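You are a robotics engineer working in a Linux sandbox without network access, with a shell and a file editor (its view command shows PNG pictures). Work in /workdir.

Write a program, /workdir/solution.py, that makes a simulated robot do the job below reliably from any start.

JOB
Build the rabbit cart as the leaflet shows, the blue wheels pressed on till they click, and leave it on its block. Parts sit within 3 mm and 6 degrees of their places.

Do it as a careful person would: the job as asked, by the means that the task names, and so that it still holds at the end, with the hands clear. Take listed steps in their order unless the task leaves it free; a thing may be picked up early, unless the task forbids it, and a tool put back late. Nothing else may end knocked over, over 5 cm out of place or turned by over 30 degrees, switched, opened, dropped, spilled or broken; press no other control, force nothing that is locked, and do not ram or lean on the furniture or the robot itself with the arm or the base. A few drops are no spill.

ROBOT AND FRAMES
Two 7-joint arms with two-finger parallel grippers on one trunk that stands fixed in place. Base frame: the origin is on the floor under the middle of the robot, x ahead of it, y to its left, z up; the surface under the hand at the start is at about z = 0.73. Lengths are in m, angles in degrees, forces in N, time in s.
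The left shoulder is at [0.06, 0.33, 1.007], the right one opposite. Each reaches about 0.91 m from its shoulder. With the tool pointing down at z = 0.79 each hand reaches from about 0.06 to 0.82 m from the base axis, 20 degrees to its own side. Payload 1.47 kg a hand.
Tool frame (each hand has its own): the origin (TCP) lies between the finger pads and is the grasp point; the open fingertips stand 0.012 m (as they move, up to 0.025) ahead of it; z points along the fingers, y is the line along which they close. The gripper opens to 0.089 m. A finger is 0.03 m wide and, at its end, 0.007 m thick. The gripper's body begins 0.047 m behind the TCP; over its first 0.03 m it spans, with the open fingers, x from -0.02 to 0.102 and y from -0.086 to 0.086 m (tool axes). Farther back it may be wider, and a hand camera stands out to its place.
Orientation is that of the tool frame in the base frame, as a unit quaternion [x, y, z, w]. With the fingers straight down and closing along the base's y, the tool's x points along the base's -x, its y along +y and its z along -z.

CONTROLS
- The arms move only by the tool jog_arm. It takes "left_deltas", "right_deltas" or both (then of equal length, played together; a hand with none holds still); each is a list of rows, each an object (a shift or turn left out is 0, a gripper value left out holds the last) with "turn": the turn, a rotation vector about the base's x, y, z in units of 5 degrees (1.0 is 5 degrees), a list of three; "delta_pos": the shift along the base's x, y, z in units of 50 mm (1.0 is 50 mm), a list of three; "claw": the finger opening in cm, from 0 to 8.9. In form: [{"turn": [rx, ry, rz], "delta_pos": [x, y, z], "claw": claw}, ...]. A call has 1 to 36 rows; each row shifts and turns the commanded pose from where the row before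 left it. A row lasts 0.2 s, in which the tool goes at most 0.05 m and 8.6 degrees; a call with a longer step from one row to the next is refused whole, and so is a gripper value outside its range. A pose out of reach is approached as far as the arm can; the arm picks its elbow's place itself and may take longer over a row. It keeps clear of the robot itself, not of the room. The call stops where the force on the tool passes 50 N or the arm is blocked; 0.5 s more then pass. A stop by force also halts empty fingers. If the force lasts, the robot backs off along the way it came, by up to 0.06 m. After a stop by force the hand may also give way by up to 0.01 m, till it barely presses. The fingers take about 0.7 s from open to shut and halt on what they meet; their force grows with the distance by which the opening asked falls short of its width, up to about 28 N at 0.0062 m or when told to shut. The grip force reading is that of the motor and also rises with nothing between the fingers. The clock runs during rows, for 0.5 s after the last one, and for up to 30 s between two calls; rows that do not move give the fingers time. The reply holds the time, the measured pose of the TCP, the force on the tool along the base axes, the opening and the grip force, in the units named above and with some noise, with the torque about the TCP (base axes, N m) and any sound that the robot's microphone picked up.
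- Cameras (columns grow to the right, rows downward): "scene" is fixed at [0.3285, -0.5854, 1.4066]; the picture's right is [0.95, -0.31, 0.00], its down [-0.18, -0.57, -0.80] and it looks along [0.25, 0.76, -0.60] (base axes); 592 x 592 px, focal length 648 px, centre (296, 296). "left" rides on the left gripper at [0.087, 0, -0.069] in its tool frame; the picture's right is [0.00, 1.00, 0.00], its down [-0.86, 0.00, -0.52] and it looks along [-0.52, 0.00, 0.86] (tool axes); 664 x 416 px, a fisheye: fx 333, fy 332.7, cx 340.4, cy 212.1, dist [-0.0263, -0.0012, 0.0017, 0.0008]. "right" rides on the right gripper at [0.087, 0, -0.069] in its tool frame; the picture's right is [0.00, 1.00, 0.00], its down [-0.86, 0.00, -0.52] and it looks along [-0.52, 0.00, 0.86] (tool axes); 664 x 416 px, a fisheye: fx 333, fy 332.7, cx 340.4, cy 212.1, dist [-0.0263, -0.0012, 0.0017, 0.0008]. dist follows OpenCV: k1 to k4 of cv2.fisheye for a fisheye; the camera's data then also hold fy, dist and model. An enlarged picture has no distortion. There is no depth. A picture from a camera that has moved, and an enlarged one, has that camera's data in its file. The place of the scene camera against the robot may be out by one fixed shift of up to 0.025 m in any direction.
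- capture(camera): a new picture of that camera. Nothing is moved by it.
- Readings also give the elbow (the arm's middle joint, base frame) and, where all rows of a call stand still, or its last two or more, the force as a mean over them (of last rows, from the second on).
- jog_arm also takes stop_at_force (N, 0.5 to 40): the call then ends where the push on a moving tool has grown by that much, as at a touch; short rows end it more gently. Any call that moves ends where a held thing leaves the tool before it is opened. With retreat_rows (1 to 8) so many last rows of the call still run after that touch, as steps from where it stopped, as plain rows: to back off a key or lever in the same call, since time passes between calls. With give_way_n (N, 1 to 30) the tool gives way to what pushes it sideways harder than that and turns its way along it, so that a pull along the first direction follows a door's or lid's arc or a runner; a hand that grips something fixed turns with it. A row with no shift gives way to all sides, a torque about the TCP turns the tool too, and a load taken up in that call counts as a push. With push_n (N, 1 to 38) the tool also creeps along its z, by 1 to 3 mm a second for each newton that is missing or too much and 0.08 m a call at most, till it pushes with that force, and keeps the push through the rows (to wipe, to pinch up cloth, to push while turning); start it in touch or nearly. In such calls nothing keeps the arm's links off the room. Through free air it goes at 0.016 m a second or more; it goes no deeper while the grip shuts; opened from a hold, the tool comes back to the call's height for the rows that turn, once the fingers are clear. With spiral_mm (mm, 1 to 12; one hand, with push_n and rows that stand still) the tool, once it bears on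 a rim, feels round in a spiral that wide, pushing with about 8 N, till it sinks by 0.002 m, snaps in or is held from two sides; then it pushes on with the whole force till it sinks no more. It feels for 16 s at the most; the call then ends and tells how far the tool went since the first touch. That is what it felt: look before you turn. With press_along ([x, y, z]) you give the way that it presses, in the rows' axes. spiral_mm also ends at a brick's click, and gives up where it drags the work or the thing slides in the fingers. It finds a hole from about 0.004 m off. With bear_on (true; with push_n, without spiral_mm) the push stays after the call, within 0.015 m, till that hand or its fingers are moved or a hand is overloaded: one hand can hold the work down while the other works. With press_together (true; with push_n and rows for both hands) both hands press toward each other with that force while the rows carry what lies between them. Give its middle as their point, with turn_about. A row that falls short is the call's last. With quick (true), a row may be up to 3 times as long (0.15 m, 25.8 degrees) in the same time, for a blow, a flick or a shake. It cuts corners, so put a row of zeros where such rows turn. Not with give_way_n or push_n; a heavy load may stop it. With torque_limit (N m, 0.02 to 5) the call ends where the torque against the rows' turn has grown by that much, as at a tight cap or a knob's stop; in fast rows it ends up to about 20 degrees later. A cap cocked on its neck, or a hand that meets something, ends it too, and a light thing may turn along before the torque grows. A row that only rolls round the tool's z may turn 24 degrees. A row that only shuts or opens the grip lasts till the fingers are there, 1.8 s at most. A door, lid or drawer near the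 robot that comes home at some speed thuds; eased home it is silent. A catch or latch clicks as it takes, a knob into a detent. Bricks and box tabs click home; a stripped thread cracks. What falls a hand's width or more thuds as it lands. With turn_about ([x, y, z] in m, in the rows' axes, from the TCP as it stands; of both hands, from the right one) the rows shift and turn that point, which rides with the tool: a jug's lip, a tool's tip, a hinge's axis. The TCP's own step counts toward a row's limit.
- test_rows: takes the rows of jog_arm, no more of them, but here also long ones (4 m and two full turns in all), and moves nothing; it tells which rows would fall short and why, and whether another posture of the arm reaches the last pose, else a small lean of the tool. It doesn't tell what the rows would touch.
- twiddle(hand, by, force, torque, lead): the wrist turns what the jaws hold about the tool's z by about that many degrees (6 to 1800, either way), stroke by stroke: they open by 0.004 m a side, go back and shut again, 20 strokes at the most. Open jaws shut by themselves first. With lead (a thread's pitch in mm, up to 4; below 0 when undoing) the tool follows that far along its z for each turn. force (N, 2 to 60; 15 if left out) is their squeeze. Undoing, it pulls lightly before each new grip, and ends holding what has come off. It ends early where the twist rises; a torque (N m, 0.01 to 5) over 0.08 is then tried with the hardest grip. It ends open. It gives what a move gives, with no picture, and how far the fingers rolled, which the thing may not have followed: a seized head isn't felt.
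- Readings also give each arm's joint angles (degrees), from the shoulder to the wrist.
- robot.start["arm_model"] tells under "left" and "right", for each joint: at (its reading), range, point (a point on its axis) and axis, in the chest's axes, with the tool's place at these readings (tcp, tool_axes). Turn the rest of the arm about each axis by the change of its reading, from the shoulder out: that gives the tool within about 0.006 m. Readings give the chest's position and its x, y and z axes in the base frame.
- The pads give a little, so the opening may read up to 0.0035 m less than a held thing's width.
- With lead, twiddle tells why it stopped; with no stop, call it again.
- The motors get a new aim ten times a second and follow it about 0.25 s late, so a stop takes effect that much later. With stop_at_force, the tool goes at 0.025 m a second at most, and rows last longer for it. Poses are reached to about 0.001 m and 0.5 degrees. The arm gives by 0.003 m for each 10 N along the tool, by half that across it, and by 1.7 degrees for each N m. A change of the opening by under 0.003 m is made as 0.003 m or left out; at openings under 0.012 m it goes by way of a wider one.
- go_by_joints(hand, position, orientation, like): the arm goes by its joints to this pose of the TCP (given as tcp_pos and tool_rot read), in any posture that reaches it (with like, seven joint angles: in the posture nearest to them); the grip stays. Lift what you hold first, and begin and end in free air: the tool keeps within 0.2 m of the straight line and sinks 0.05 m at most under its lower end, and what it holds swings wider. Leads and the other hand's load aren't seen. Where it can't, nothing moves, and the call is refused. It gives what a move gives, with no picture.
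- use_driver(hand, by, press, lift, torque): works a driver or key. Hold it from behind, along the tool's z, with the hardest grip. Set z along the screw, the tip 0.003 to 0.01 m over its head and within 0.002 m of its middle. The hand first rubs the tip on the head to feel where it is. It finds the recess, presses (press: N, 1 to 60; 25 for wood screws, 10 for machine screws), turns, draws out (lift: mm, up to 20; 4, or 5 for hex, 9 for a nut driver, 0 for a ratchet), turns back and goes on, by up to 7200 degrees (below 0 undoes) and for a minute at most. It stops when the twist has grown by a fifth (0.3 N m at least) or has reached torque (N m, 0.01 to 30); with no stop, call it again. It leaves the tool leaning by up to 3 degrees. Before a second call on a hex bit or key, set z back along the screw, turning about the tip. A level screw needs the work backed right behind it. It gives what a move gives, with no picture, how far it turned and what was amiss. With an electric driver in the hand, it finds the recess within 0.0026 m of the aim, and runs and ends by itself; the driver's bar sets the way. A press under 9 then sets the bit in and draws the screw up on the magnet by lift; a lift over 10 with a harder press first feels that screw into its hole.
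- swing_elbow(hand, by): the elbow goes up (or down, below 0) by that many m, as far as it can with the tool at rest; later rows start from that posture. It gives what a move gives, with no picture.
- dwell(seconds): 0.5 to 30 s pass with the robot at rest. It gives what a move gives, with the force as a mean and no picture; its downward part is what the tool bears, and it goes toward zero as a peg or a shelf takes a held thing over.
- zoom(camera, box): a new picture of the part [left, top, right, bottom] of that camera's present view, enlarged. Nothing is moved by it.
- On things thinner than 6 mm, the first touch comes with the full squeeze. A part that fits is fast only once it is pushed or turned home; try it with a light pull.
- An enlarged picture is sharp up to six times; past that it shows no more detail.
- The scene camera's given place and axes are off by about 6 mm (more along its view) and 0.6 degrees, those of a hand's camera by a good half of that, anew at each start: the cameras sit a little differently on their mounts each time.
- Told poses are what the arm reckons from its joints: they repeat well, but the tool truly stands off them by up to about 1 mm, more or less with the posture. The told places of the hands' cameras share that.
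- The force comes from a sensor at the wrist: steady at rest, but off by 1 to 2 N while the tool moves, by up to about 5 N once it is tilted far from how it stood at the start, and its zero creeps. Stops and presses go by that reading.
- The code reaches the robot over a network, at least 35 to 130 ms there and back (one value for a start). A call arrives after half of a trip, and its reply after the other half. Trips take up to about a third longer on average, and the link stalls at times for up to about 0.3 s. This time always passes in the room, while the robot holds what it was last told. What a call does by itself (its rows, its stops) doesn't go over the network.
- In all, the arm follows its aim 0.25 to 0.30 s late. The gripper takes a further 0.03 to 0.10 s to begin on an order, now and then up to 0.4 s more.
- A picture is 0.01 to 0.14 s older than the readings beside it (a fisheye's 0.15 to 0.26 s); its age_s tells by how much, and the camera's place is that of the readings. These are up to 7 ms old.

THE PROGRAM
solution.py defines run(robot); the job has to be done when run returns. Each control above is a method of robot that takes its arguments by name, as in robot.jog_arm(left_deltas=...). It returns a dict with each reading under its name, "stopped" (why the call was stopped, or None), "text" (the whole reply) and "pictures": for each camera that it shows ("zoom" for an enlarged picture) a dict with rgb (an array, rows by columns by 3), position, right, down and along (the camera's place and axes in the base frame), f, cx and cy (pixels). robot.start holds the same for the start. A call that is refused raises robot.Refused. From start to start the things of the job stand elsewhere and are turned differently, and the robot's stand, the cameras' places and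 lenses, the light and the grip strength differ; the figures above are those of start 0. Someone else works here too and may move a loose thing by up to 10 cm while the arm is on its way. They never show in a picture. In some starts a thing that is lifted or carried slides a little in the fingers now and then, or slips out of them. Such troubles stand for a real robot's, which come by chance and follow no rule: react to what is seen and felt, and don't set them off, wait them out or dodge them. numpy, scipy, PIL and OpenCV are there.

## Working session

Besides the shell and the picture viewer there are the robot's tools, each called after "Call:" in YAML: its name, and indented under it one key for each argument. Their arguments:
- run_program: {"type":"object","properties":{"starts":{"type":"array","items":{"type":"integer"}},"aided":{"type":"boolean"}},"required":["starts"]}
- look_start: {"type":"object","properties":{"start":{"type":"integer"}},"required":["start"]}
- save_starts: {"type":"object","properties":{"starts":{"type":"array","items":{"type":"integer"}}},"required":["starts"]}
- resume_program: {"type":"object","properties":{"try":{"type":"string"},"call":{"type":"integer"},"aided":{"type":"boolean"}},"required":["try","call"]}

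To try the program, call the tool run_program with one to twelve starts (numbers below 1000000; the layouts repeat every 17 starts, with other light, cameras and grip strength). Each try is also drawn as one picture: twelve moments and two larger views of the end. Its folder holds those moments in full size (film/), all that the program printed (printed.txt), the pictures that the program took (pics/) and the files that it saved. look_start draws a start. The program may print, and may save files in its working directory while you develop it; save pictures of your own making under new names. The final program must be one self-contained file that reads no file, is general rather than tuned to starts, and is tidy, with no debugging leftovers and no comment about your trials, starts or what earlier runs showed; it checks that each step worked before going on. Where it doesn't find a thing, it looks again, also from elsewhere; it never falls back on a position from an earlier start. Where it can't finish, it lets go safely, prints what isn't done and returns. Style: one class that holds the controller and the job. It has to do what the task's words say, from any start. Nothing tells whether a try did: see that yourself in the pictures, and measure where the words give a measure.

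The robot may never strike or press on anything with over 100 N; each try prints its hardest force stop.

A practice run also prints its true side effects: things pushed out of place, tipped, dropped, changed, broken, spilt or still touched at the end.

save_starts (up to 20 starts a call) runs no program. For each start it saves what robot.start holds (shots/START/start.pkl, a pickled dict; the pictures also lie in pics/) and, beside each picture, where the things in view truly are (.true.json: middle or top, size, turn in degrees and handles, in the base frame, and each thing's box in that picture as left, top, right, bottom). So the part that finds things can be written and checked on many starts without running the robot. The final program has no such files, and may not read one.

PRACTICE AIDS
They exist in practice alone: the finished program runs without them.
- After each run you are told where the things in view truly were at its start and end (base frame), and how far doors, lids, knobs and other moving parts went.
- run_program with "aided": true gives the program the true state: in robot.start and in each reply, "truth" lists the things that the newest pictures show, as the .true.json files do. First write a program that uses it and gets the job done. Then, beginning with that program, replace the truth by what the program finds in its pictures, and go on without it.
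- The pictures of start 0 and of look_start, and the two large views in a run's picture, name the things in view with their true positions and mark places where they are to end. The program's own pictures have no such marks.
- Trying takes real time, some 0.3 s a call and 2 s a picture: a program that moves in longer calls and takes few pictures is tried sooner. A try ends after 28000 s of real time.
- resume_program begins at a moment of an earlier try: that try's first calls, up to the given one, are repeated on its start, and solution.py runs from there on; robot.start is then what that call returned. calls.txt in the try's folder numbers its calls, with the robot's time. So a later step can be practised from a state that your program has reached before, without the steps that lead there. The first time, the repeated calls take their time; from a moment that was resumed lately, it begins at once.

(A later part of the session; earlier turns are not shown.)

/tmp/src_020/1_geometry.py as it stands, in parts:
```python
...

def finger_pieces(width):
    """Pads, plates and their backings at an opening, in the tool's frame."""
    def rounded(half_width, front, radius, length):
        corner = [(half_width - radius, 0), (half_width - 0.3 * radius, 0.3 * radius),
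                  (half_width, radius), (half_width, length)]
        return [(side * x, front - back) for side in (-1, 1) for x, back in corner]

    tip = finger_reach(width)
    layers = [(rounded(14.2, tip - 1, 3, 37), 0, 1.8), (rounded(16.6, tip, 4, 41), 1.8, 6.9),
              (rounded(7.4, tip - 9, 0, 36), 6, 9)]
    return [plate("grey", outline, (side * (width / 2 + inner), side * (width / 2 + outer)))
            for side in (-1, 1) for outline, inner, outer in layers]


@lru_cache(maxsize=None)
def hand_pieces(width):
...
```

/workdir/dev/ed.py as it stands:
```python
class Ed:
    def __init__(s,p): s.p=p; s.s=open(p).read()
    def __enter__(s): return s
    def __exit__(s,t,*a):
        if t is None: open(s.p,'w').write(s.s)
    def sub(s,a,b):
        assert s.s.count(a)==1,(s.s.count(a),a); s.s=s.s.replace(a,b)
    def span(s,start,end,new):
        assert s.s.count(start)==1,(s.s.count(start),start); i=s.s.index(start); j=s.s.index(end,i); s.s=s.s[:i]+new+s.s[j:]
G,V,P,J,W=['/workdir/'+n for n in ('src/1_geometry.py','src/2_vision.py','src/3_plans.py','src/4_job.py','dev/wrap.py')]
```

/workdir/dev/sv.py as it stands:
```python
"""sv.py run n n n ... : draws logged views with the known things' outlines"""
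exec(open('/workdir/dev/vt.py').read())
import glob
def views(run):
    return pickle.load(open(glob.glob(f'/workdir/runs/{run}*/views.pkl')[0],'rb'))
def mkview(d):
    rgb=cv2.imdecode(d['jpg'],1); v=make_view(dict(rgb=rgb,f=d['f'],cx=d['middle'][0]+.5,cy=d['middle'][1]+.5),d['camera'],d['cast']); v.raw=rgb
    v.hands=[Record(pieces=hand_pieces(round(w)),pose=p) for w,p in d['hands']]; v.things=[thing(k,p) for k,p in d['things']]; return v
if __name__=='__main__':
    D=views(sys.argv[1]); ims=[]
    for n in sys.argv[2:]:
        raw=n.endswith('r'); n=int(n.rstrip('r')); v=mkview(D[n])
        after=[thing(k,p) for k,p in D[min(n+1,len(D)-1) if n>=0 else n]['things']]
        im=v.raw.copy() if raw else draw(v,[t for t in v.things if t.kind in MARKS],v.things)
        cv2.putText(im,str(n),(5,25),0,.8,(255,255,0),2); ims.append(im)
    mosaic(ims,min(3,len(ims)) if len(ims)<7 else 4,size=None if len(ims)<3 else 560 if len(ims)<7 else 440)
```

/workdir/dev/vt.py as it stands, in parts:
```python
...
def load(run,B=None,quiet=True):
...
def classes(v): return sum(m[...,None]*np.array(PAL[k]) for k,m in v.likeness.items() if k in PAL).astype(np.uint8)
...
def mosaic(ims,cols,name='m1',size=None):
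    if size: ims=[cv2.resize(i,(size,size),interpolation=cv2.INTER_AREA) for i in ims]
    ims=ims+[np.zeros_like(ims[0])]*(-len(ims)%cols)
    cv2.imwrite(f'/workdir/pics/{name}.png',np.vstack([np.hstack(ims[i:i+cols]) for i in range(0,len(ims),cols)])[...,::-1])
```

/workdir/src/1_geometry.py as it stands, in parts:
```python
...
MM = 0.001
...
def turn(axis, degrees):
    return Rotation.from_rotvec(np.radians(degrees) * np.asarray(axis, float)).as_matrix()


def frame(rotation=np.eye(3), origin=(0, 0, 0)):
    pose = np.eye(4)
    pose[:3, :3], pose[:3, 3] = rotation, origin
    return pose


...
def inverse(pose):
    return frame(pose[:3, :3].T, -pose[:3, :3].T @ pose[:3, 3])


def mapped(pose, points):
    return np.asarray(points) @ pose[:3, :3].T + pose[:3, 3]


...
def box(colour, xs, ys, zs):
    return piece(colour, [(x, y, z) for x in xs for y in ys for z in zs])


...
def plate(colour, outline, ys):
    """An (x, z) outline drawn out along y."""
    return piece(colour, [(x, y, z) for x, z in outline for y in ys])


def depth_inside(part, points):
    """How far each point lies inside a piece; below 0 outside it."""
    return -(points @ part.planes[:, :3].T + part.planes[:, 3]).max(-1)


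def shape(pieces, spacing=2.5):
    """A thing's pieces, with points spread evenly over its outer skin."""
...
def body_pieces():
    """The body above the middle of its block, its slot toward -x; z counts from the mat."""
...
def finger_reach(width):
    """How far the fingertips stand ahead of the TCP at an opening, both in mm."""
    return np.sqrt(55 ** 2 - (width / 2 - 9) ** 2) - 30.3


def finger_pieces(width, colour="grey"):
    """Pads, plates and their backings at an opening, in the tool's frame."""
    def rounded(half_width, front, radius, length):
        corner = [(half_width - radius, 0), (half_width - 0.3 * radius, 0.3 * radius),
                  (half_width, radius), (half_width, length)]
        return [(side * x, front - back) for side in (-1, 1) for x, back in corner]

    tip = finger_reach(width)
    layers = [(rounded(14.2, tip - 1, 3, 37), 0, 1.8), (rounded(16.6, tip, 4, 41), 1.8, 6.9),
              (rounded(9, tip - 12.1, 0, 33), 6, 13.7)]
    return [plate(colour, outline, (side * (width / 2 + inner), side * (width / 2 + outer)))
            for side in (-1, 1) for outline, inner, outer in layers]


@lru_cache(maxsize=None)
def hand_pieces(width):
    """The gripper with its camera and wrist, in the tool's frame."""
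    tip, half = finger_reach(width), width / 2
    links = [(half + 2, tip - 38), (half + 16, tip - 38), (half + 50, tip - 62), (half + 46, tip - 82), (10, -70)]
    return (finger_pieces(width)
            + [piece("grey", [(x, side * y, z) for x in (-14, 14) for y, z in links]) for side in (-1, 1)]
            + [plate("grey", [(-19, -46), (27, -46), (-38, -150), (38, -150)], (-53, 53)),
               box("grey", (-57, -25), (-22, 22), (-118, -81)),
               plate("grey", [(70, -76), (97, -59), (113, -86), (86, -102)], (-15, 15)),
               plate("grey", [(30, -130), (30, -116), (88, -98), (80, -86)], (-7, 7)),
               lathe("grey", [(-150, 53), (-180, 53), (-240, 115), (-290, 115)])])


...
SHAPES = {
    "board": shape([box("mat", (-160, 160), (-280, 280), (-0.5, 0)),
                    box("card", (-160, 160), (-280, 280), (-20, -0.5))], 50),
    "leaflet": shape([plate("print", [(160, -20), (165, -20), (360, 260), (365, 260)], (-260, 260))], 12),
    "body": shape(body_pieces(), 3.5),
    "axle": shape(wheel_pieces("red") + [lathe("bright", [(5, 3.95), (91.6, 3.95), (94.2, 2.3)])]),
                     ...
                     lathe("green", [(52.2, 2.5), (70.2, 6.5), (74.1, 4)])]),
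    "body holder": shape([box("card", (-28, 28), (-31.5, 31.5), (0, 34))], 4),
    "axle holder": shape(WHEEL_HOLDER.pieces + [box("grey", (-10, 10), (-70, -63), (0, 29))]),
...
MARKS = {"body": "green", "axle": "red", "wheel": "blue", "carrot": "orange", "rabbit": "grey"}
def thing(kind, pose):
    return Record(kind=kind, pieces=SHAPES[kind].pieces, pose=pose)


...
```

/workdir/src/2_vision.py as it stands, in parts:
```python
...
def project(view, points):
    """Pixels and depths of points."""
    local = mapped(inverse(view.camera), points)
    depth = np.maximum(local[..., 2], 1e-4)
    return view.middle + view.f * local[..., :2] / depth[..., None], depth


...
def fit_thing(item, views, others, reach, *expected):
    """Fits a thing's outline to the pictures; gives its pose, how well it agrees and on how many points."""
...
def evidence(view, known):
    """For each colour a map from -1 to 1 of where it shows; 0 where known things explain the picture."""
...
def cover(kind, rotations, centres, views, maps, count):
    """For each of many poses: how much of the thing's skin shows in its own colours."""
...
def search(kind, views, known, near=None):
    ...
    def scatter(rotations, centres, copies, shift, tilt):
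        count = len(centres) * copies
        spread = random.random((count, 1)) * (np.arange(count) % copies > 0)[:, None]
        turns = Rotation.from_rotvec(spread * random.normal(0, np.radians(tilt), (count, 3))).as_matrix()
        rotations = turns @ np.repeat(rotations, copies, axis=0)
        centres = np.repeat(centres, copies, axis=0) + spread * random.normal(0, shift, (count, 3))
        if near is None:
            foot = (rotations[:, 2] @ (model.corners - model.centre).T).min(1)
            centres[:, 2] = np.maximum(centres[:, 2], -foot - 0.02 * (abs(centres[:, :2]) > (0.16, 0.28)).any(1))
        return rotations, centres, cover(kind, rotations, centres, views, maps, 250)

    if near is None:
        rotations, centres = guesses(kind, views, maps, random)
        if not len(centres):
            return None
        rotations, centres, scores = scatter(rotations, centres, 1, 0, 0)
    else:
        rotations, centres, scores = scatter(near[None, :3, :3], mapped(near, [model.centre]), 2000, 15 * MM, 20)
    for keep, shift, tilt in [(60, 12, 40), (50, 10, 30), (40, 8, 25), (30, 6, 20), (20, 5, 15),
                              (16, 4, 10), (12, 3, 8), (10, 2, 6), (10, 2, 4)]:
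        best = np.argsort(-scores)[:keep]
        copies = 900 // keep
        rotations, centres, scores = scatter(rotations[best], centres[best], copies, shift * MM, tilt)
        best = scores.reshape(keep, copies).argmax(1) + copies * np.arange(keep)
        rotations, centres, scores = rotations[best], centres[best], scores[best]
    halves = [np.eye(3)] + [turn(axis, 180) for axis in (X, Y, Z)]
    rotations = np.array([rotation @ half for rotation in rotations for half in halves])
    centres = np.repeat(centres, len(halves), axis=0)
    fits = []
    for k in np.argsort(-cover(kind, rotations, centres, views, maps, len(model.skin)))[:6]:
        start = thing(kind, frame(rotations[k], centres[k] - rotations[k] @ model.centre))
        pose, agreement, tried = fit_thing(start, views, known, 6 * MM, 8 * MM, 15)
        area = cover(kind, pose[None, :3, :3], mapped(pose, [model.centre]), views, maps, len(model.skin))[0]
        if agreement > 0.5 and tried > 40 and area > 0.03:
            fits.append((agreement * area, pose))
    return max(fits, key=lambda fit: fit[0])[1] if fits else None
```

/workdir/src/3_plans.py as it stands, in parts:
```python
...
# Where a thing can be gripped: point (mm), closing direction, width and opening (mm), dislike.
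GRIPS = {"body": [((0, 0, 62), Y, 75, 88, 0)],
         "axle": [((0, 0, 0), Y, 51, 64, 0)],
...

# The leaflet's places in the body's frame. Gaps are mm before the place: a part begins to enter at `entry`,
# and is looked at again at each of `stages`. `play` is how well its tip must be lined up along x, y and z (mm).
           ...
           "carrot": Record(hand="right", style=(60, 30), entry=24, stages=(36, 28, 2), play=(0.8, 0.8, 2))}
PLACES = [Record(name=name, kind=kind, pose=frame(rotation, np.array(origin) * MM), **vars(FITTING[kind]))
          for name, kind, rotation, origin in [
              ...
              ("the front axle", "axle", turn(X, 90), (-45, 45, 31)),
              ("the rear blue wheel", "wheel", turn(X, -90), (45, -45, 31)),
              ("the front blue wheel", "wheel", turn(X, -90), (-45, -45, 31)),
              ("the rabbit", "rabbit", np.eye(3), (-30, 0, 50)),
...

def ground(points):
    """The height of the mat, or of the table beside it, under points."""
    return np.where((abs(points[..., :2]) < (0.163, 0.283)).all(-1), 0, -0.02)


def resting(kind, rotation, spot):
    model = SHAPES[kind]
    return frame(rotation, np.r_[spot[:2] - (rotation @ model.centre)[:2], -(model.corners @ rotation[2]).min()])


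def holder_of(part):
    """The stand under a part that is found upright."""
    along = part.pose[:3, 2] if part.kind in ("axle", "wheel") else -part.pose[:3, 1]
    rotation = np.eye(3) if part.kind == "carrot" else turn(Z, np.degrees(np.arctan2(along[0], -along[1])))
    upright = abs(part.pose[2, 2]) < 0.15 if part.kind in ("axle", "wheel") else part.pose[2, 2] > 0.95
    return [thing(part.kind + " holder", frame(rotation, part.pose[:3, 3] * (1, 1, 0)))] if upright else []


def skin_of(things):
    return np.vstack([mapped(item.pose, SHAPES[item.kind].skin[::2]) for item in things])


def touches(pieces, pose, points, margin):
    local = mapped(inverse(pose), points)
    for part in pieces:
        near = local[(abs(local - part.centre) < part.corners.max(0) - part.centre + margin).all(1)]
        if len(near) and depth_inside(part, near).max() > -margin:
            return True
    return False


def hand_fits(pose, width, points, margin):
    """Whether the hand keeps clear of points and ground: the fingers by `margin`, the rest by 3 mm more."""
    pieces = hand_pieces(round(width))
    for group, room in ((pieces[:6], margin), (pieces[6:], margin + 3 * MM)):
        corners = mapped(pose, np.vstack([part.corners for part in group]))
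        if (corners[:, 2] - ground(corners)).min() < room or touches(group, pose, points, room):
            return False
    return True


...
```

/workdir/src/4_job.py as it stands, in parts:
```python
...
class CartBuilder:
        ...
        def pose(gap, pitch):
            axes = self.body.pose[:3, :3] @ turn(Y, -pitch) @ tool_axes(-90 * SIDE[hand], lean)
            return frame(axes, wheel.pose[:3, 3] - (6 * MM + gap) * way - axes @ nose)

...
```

View /workdir/pics/m1.png

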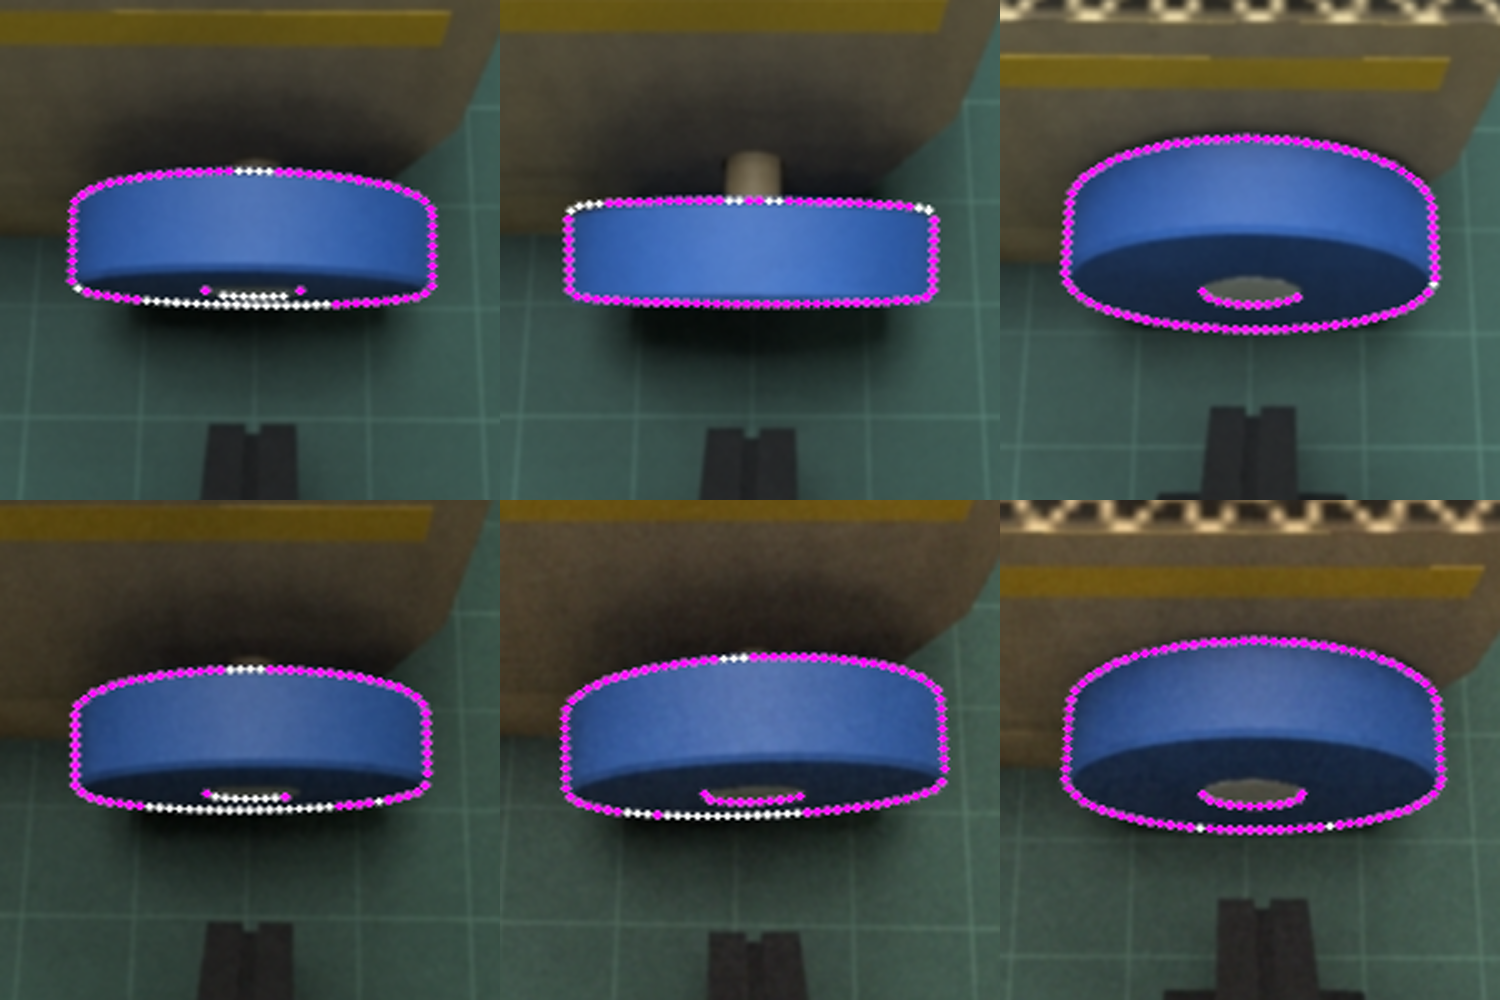

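```bash
cd /workdir && cat > dev/t1.py <<'E'
exec(open('/workdir/dev/sv.py').read().split("if __name__")[0])
def ps(p): return '%s z%s'%(p[:3,3]*1000,np.degrees(p[:3,2]))
np.set_printoptions(precision=2,suppress=True,linewidth=200)
ims=[]
D=views('022_start14'); V=[mkview(D[n]) for n in (42,43,44,45)]
T=mkview(D[46]).things; w=max([t for t in T if t.kind=='wheel'],key=lambda t:t.pose[0,3]); oth=[t for t in T if t is not w]
maps=[evidence(v,oth) for v in V]; m=SHAPES['wheel']
for flip in (0,180):
    p=w.pose@frame(turn(X,flip)); p,a,t=fit_thing(thing('wheel',p),V,oth,6*MM,8*MM,15)
    print(ps(p),a,t,cover('wheel',p[None,:3,:3],mapped(p,[m.centre]),V,maps,len(m.skin)),[cover('wheel',p[None,:3,:3],mapped(p,[m.centre]),[v],[k],len(m.skin)) for v,k in zip(V,maps)])
for v in V[2:]+V[:1]:
    c=project(v,p[:3,3])[0].astype(int)
    for im in (v.raw,classes(v)):
        ims.append(cv2.resize(im[max(c[1]-50,0):c[1]+50,c[0]-50:c[0]+50],(400,400),interpolation=cv2.INTER_NEAREST))
    q=project(v,mapped(p,[0,0,-.006]))[0]; print(v.rgb[int(q[1]),int(q[0])],v.cast)
mosaic(ims,4)
E
python dev/t1.py
```

```text
[ 90.99 -44.49  30.39] z[  0.32 -57.29  -0.39] 0.8867924528301887 106 [0.4] [array([-0.]), array([0.]), array([0.24]), array([0.16])]
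[ 91.06 -44.44  30.28] z[-0.31 57.29  0.35] 0.9734513274336283 113 [0.39] [array([-0.01]), array([0.]), array([0.24]), array([0.16])]
[109.7  116.8  105.49] [-0.02  0.05]
[116.04 124.81 112.01] [-0.02  0.05]
[142.9  218.67 123.68] [0.04 0.02]
```

View /workdir/pics/m1.png

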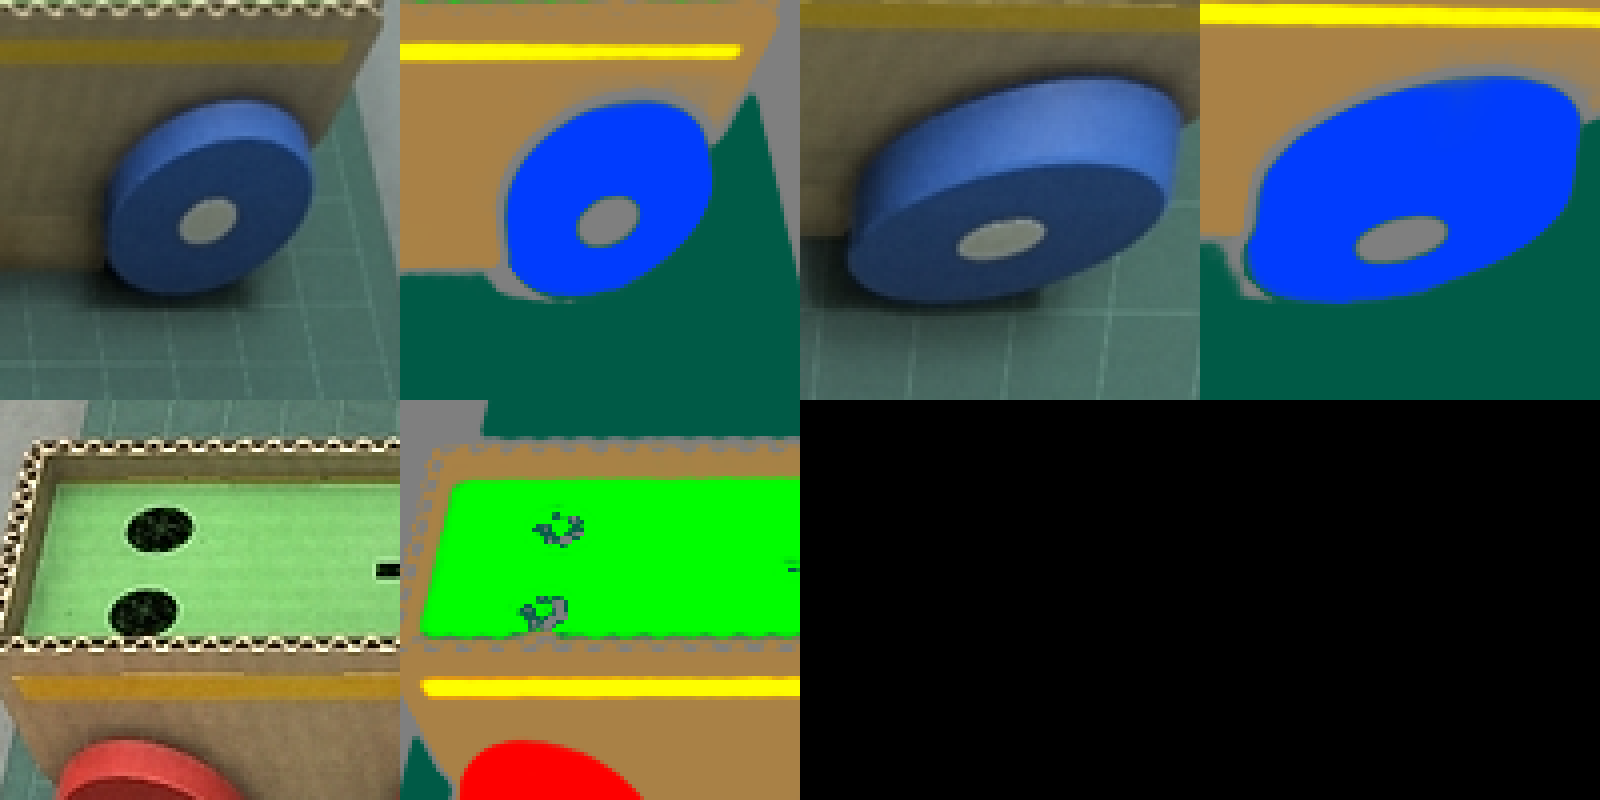

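```bash
cd /workdir && sed -n 430,470p runs/022_start12/log.txt | cut -c1-220; sed -n 513,538p runs/022_start12/log.txt | cut -c1-220
```

```text
 422.0 =survey 
        carrot [  60.1 -240.    -0.1] z[-0.1  0.3 57.3] x 
        carrot [ -15.  -239.3   -0.4] z[ 0.  -0.5 57.3] x 
        rabbit [-105.  -194.6   -0.2] z[ 0.  -0.2 57.3] x[57.3 -0.2 -0. ] 
        body [90.1 72.9  1.3] z[ 3.6  8.6 56.5] x[22.5 51.9 -9.4] 
        axle [28.7 57.3 38.5] z[ 52.5 -23.    1.3] x 
        axle [ 66.6 136.3  25.5] z[ 52.5 -22.9   0.3] x 
        wheel [-58.2 -50.2  10.1] z[ -9.5  -0.3 -56.5] x 44.0s
 422.0 fit_part the body on its block
 438.5  =travel right [  15.2 -159.9  110. ](h90 l60,-0) e [ 0.4  0.5 -0.1] [-0.2 -0.2 -0.1] F [0.7 0.8 0. ]  0.1s
 438.5  choose the body on its block
 438.5   =plan body plan body (75, -1, 190) cost 3.9 pad [-16.8   0.   70.8] tool [96.3 87.6 72.3] (h67 l0,-0) -> (h0 l0,-10) 0.4s
 438.5  pick plan body (75, -1, 190) cost 3.9 pad [-16.8   0.   70.8] tool [96.3 87.6 72.3] (h67 l0,-0) -> (h0 l0,-10)
 440.6   =claw left 88 88.1 0.0s
 447.9   =travel left [ 96.3  87.6 117.3](h67 l0,-0) e [-0.6 -1.3 -0.5] [0.  0.2 0.1] F [-0.2 -0.3 -0.2]  0.2s
 447.9   look#57 left f571 located [ 0.6  0.8 -0.2]
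 447.9   fit body agree 0.92/1013 d [0.1 0.5 0.2] [ 0.3 -0.1 -0. ]
 452.9   =feel True e [-0.7  0.  -0.9] [-0.2 -0.4  0. ] F [-0.1 -0.2  0. ]  0.0s
 454.1   =settle e [0.2 0.4 0.2] [-0.2 -0.4  0. ] F [-0.2  0.  -0.2]  0.0s
 455.8   =claw left 0 71.6 0.0s
 455.8  insert the body on its block ('left', 'right')
 455.8   lift
 464.1    =feel True e [-0.1  0.3 -0.1] [ 0.1 -0.2 -0.5] F [-0.  -0.2 -1.1]  0.0s
 464.1   =travel left [ 50.1  -0.1 111.9](h-0 l-1,-10) e [-0.1  0.3 -0.1] [ 0.1 -0.2 -0.5] F [-0.  -0.2 -1.1]  0.1s
 464.1    look#58 left f392 located [-0.2 -0.4 -0.1]
 464.1    look#59 right f617 located [-0.1  0.1 -0.1]
 464.1    fit body agree 0.51/1429 d [-1.  -1.1 -0.3] [-1.7  0.6  0.2]
 464.1    fit body agree 0.58/1418 d [-1.  -0.1 -0.8] [-1.5  0.5  0.1]
 464.1   =watch_entry {'gap': 36.91, 'miss': 1.01, 'angle': 1.51} grip [-18.3  -0.8  72.7] [ 10.   -1.  -56.4] body [44.2  0.1 36.9] z[ 0.4  1.4 57.3] x[57.3 -0.4 -0.3] 1.7s
 464.1   !! insert the body has slid too far in the fingers
 464.1  !! fit_part the body has slid too far in the fingers
 464.1 make_safe
 464.1  put_aside
 464.1   set_down [ -0.3 198.8 -18.5](h-28 l173,-43)
 473.7     =feel True e [ 0.4  0.2 -1.2] [ 0.1 -0.   0.1] F [-0.2  0.  -1.3]  0.0s
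 473.7    =travel left [  5.4 198.5  71.3](h-0 l-1,-10) e [ 0.4  0.2 -1.2] [ 0.1 -0.   0.1] F [-0.2  0.  -1.3]  0.1s
 473.7    look#60 left f466 located [-0.2 -0.2  0.6]
 473.7    fit body agree 0.54/812 d [0.3 0.7 0.1] [ 0.5 -0.4 -0. ]
 473.7    fit body agree 0.74/789 d [ 0.5  0.1 -3.8] [ 1.1 -0.9 -0. ]
 476.8     stopped: stopped in row 2 (left hand): the force on the tool changed by as much as was asked; the commanded pose now lies on the row's line, as far along as the tool got
 476.8    =feel False e [ 0.2 -0.2 10.2] [-0.5 -0.1 -0.1] F [ 0.1 -0.3 -0.9] stopped in row 2 (left hand): the force on the tool changed by as much as was asked; the commanded pose now lies on the row's line, as far alon
 557.5 =survey 
        carrot [  60.2 -239.9   -0.2] z[-0.1  0.1 57.3] x 
        carrot [ -14.9 -239.4   -0.3] z[-0.1 -0.5 57.3] x 
        rabbit [-104.9 -194.6   -0.2] z[-0.1 -0.1 57.3] x[57.3 -0.4  0.1] 
        body [  1.1 198.4  -6.8] z[-0.9  0.5 57.3] x[57.3 -0.1  0.9] 
        wheel [-58.1 -50.2  10. ] z[ -9.6  -0.4 -56.5] x 
        axle [-43.7 245.4  25.6] z[ -0.9 -57.3  -1.9] x 
        wheel [ 45.4 153.5  25.6] z[ 0.5 57.3 -0.1] x 
        axle [ 46.1 243.7  25. ] z[ -0.6 -57.3   0.6] x 36.5s
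 557.5 fit_part the body on its block
 574.5  =travel right [  15.2 -159.9  110. ](h90 l60,-0) e [ 1.  -0.1  0.3] [0.2 0.1 0.3] F [0.8 1.1 0. ]  0.1s
 574.5  choose the body on its block
 574.5   =plan body plan body (75, -1, 190) cost 1.6 pad [-12.8   0.   67.8] tool [  0.9 199.   62.2] (h-0 l-1,-11) -> (h0 l0,-10) 0.1s
 574.5  pick plan body (75, -1, 190) cost 1.6 pad [-12.8   0.   67.8] tool [  0.9 199.   62.2] (h-0 l-1,-11) -> (h0 l0,-10)
 576.2   =claw left 88 88.1 0.0s
 581.7   =travel left [  0.9 199.  107.2](h-0 l-1,-11) e [-0.3  0.7 -0.3] [-0.4  0.3 -0.1] F [-0.1 -0.3 -0.2]  0.1s
 581.7   look#73 left f560 located [ 0.5 -0.3  0.6]
 581.7   fit body agree 0.71/975 d [-0.2 -2.4 -1.3] [-2.  -0.   0.1]
 581.7   fit body agree 0.75/957 d [-0.2  5.7 -0.9] [5.  0.  0.1]
 586.6   =feel True e [-0.4 -0.3 -0.8] [ 0.2 -0.  -0.1] F [-0.2 -0.4 -0.2]  0.0s
 587.8   =settle e [0.1 0.3 0.5] [ 0.2 -0.  -0.1] F [-0.3 -0.2  0.1]  0.0s
 589.1   =claw left 0 71.2 0.0s
 590.3   =claw left 88 88.1 0.0s
 590.3   !! pick the fingers did not close on the body as planned
 590.3  !! fit_part the fingers did not close on the body as planned
 590.3 make_safe
```

```bash
cd /workdir && cat > dev/t1.py <<'E'
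exec(open('/workdir/dev/sv.py').read().split("if __name__")[0])
np.set_printoptions(precision=1,suppress=True,linewidth=200)
D=views('022_start10'); v=mkview(D[88]); w,tool=D[88]['hands'][1]
H=hand_pieces(round(w))
for t in v.things:
    if t.kind in('board','leaflet'): continue
    S=shape(t.pieces,0.7); P=mapped(t.pose,S.skin); loc=mapped(inverse(tool),P)
    d=np.array([depth_inside(p,loc) for p in H]); k=np.unravel_index(d.argmax(),d.shape)
    if d.max()>-0.006: print(t.kind,t.pose[:3,3]*1000,'depth',d.max()*1000,'piece',k[0],'at',P[k[1]]*1000,'tool',loc[k[1]]*1000, 'coarse',max(depth_inside(p,mapped(inverse(tool),skin_of([t]))).max() for p in H)*1000)
E
python dev/t1.py; python dev/sv.py 022_start10 87r 88r
```

```text
body [46.2  0.4 -0.1] depth -1.1189444444008287 piece 4 at [ 83.9 -36.3  76.9] tool [-16.1  10.3  24.4] coarse -1.9245788410166795
carrot [ 84.4 -14.1  50.6] depth 0.7114182734882877 piece 0 at [76.6 -9.8 96.6] tool [10.3 -9.7 17.8] coarse 0.6117527946548993
```

View /workdir/pics/m1.png

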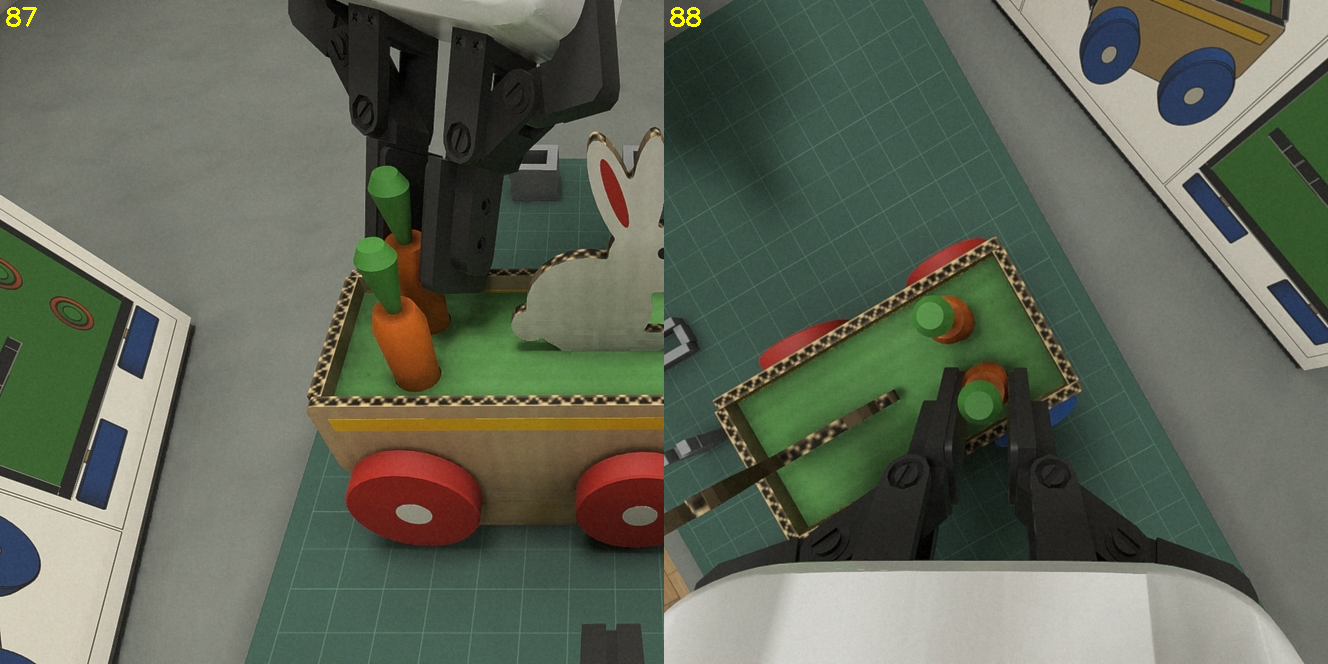

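```bash
cd /workdir && python - <<'E'
import json,glob
for s in range(17):
    got={}
    for f in glob.glob(f'shots/{s}/**/*.true.json',recursive=True):
        d=json.load(open(f)); d=d if isinstance(d,list) else d.get('things',d)
        for t in d:
            got[t['name']]=t
    l=got.get('cart leaflet'); b=got.get('cart board')
    print(s, l and {k:v for k,v in l.items() if k not in('box','name')}, b and b.get('middle'), [n for n in got if n not in ('cart leaflet','cart board','cart body','blue wheel','red wheel axle','wooden carrot','rabbit driver')])
E
```

```text
0 None None []
1 None None []
2 None None []
3 None None []
4 None None []
5 None None []
6 None None []
7 None None []
8 None None []
9 None None []
10 None None []
11 None None []
12 None None []
13 None None []
14 None None []
15 None None []
16 None None []
```

```bash
cd /workdir && find shots/0 -type f | head; python - <<'E'
import json,glob
for s in range(17):
    got={}
    for f in glob.glob(f'shots/{s}/**/*true*',recursive=True):
        d=json.load(open(f))
        if s==0: print(str(d)[:300])
E
cat show_truth.py
```

```text
shots/0/start.pkl
shots/0/pics/000_scene.png
shots/0/pics/000_left.json
shots/0/pics/000_left.png
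shots/0/pics/000_scene.json
shots/0/pics/000_scene.true.json
shots/0/pics/000_right.true.json
shots/0/pics/000_right.png
shots/0/pics/000_left.true.json
shots/0/pics/000_right.json
{'time_s': 0.0, 'things': [{'name': 'red wheel axle', 'centre': [0.51, 0.255, 0.775], 'size': [0.051, 0.051, 0.1], 'yaw': 90.0, 'tilt': 90, 'foot_top_z': [0.75, 0.801], 'box': [211, 258, 243, 307]}, {'name': 'wooden carrot', 'centre': [0.6, -0.19, 0.787], 'size': [0.018, 0.018, 0.074], 'yaw': -90.0,
{'time_s': 0.0, 'things': [{'name': 'red wheel axle', 'centre': [0.51, 0.255, 0.775], 'size': [0.051, 0.051, 0.1], 'yaw': 90.0, 'tilt': 90, 'foot_top_z': [0.75, 0.801], 'box': [558, 151, 619, 193]}, {'name': 'wooden carrot', 'centre': [0.6, -0.19, 0.787], 'size': [0.018, 0.018, 0.074], 'yaw': -90.0,
{'time_s': 0.0, 'things': [{'name': 'red wheel axle', 'centre': [0.51, 0.255, 0.775], 'size': [0.051, 0.051, 0.1], 'yaw': 90.0, 'tilt': 90, 'foot_top_z': [0.75, 0.801], 'box': [305, 183, 388, 224]}, {'name': 'wooden carrot', 'centre': [0.6, -0.19, 0.787], 'size': [0.018, 0.018, 0.074], 'yaw': -90.0,
import json,pickle,numpy as np
from PIL import Image
for s in range(17):
    things={}
    T=[]
    for c in ('scene','left','right'):
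        for t in json.load(open(f'shots/{s}/pics/000_{c}.true.json'))['things']:
            k=(t['name'],tuple(t['centre']))
            if k not in things: things[k]=t
    st=pickle.load(open(f'shots/{s}/start.pkl','rb'))
    print('START',s, st['left_tcp_pos'], st['right_tcp_pos'], st['chest position'], st['pictures']['scene']['position'], st['pictures']['scene']['along'])
    for k,t in sorted(things.items()):
        print('   ',t['name'],t['centre'],t['size'],t['yaw'],t['tilt'],t['foot_top_z'])
ims=[Image.open(f'shots/{s}/pics/000_scene.png') for s in range(17)]
for j,(a,b) in enumerate([(0,9),(9,17)]):
    M=Image.new('RGB',(592*3,592*3))
    for i,im in enumerate(ims[a:b]): M.paste(im,((i%3)*592,(i//3)*592))
    M.save(f'pics/scenes{j}.png')
```

```bash
cd /workdir && python - <<'E'
import json,glob,numpy as np
for s in range(17):
    got={}
    for f in glob.glob(f'shots/{s}/pics/*.true.json'):
        for t in json.load(open(f))['things']: got[t['name']]=t
    l=got.get('cart leaflet'); ax=got['rabbit driver']['centre']; b=np.array([ax[0]+.104,ax[1]+.195,.75])
    print(s, l and (np.round(np.array(l['centre'])-b,3).tolist(),l['size'],l['yaw'],l['tilt'],l['foot_top_z']), [n for n in got if n not in ('cart leaflet','cart board','cart body','blue wheel','red wheel axle','wooden carrot','rabbit driver')])
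E
```

```text
0 None []
1 None []
2 None []
3 None []
4 None []
5 None []
6 None []
7 None []
8 None []
9 None []
10 None []
11 None []
12 None []
13 None []
14 None []
15 None []
16 None []
```

```bash
cd /workdir && cat > /tmp/e1.py <<'E'
exec(open('/workdir/dev/ed.py').read())
with Ed(G) as e:
    e.span('def finger_pieces(', '@lru_cache', '''def finger_pieces(width):
    """The fingers as they look at an opening: pads, plates and backings, in the tool's frame."""
    def rounded(half_width, front, radius, length):
        corner = [(half_width - radius, 0), (half_width - 0.3 * radius, 0.3 * radius),
                  (half_width, radius), (half_width, length)]
        return [(side * x, front - back) for side in (-1, 1) for x, back in corner]

    tip = finger_reach(width)
    layers = [(rounded(14.2, tip - 1, 3, 37), 0, 1.8), (rounded(16.6, tip, 4, 41), 1.8, 6.9),
              (rounded(9, tip - 12.1, 0, 33), 6, 13.7)]
    return [plate("dark", outline, (side * (width / 2 + inner), side * (width / 2 + outer)))
            for side in (-1, 1) for outline, inner, outer in layers]


''')
    e.sub('''    """The gripper with its camera and wrist, in the tool's frame."""
    tip, half = finger_reach(width), width / 2
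''','''    """The room that the gripper takes up, in the tool's frame: four pieces of fingers, then the rest."""
    tip, half = finger_reach(width), width / 2
    finger = [(15.2, tip + 0.4), (16.6, tip - 4), (16.6, tip - 41)]
''')
    e.sub('''    return (finger_pieces(width)
            + [piece''','''    return ([plate("grey", [(end * x, z) for end in (-1, 1) for x, z in finger], (side * half, side * (half + 7)))
             for side in (-1, 1)]
            + [box("grey", (-9, 9), (side * half, side * (half + 13.7)), (tip - 12, tip - 45)) for side in (-1, 1)]
            + [piece''')
    e.sub('[(160, -20), (165, -20), (360, 260), (365, 260)], (-260, 260))], 12)','[(180, -20), (185, -20), (370, 260), (375, 260)], (-320, 320))], 12)')
    e.sub('shape(body_pieces(), 3.5)','shape(body_pieces())')
    e.sub('(-31.5, 31.5), (0, 34))], 4)','(-31.5, 31.5), (0, 34))])')
with Ed(V) as e:
    e.sub('''        if near is None:
            foot = (rotations[:, 2] @ (model.corners - model.centre).T).min(1)
            centres[:, 2] = np.maximum(centres[:, 2], -foot - 0.02 * (abs(centres[:, :2]) > (0.16, 0.28)).any(1))
        return rotations, centres, cover(kind, rotations, centres, views, maps, 250)
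''','''        foot = (rotations[:, 2] @ (model.corners - model.centre).T).min(1)
        centres[:, 2] = np.maximum(centres[:, 2], ground(centres) - foot - 0.015 * (kind == "body"))
        return rotations, centres, cover(kind, rotations, centres, views, maps, 250)

    def fitted(rotation, centre):
        start = thing(kind, frame(rotation, centre - rotation @ model.centre))
        pose, agreement, tried = fit_thing(start, views, known, 6 * MM, 8 * MM, 15)
        area = cover(kind, pose[None, :3, :3], mapped(pose, [model.centre]), views, maps, 2000)[0]
        found = agreement > 0.5 and tried > 40 and area > 0.03 and not overlaps(thing(kind, pose), known)
        return Record(pose=pose, worth=agreement * area * found)
''')
    e.span('    halves = [np.eye(3)]','    return max(fits, key=lambda fit: fit[0])','''    halves = [turn(axis, 180) for axis in (X, Y, Z)]
    rotations = np.array([rotation @ half for rotation in rotations for half in [np.eye(3), *halves]])
    centres = np.repeat(centres, len(halves) + 1, axis=0)
    order = np.argsort(-cover(kind, rotations, centres, views, maps, 2000))
    best = max((fitted(rotations[k], centres[k]) for k in order[:5]), key=lambda fit: fit.worth)
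    flipped = [fitted(best.pose[:3, :3] @ half, mapped(best.pose, model.centre)) for half in halves]
    best = max([best, *flipped], key=lambda fit: fit.worth)
''')
    e.sub('    return max(fits, key=lambda fit: fit[0])[1] if fits else None','    return best.pose if best.worth else None')
    e.sub(' - foot - 0.015 * (kind == "body"))',' - foot)')
with Ed(P) as e:
    e.span('def ground(points):','def resting(','')
    e.span('def touches(','def hand_fits(','')
    e.sub('SHAPES[item.kind].skin[::2])','SHAPES[item.kind].skin)')
    e.sub('((pieces[:6], margin), (pieces[6:], margin + 3 * MM))','((pieces[:4], margin), (pieces[4:], margin + 3 * MM))')
    e.sub('''    return np.vstack([mapped(item.pose, SHAPES[item.kind].skin) for item in things])
''','''    return np.vstack([mapped(item.pose, SHAPES[item.kind].skin) for item in things])
''')
    e.span('# The leaflet\'s places','PLACES = [','''# How each kind is fitted: by which hand, and with which heading and lean of it if there is a choice.
# Gaps are mm before the place: a part begins to enter at `entry`, is looked at again at each of `stages`, and may
# fall short of one by `slack`. `play` is how well its tip must be lined up along x, y and z (mm).
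FITTING = {
    "body": Record(hand="left", style=(-20, 10), entry=14, stages=(24, 18, 9, 0), slack=2.5, play=(0.8, 0.6, 2)),
    "axle": Record(hand="left", style=(-90, 40), entry=86.5, stages=(104, 92, 80, 22, 3), slack=3, play=(0.7, 2, 0.7)),
    "wheel": Record(hand="right", style=(90, 40), entry=10, stages=(28, 15, 1), slack=2.5, play=(0.6, 2, 0.6)),
    "rabbit": Record(hand="right", style=(0, 20), entry=20, stages=(36, 24, 15, 0), slack=2.5, play=(0.45, 0.2, 2)),
    "carrot": Record(hand="right", style=(60, 30), entry=24, stages=(36, 28, 2), slack=6, play=(0.8, 0.8, 2)),
}

# The leaflet's places in the body's frame, in the order of its steps.
''')
    e.sub('(45, -45, 31)','(45, -45, 30.4)'); e.sub('(-45, -45, 31)','(-45, -45, 30.4)')
    e.sub('"body": [((0, 0, 62), Y, 75, 88, 0)]','"body": [((0, 0, 64), Y, 73.5, 88, 0)]')
with Ed(G) as e:
    e.s+='''

def ground(points):
    """The height of the mat, or of the table beside it, under points."""
    return np.where((abs(points[..., :2]) < (0.163, 0.283)).all(-1), 0, -0.02)


def touches(pieces, pose, points, margin):
    """Whether any of the points comes within `margin` of the pieces at a pose."""
    def close(corners, points):
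        return points[((points > corners.min(0) - margin) & (points < corners.max(0) + margin)).all(1)]

    local = mapped(inverse(pose), close(mapped(pose, np.vstack([part.corners for part in pieces])), points))
    return any((depth_inside(part, close(part.corners, local)) > -margin).any() for part in pieces)


def overlaps(item, others):
    """Whether a thing lies deeper in the ground or in another thing than a true pose could."""
    skin = mapped(item.pose, SHAPES[item.kind].skin)
    if (skin[:, 2] - ground(skin)).min() < -4 * MM:
        return True
    return item.kind != "body" and any(touches(other.pieces, other.pose, skin, -5 * MM) for other in others
                                       if other.kind in MARKS and other.kind != "body")
'''
E
python /tmp/e1.py && grep -n "def ground\|def touches\|def skin_of" src/*.py
```

```text
src/1_geometry.py:228:def ground(points):
src/1_geometry.py:233:def touches(pieces, pose, points, margin):
src/3_plans.py:94:def skin_of(things):
```

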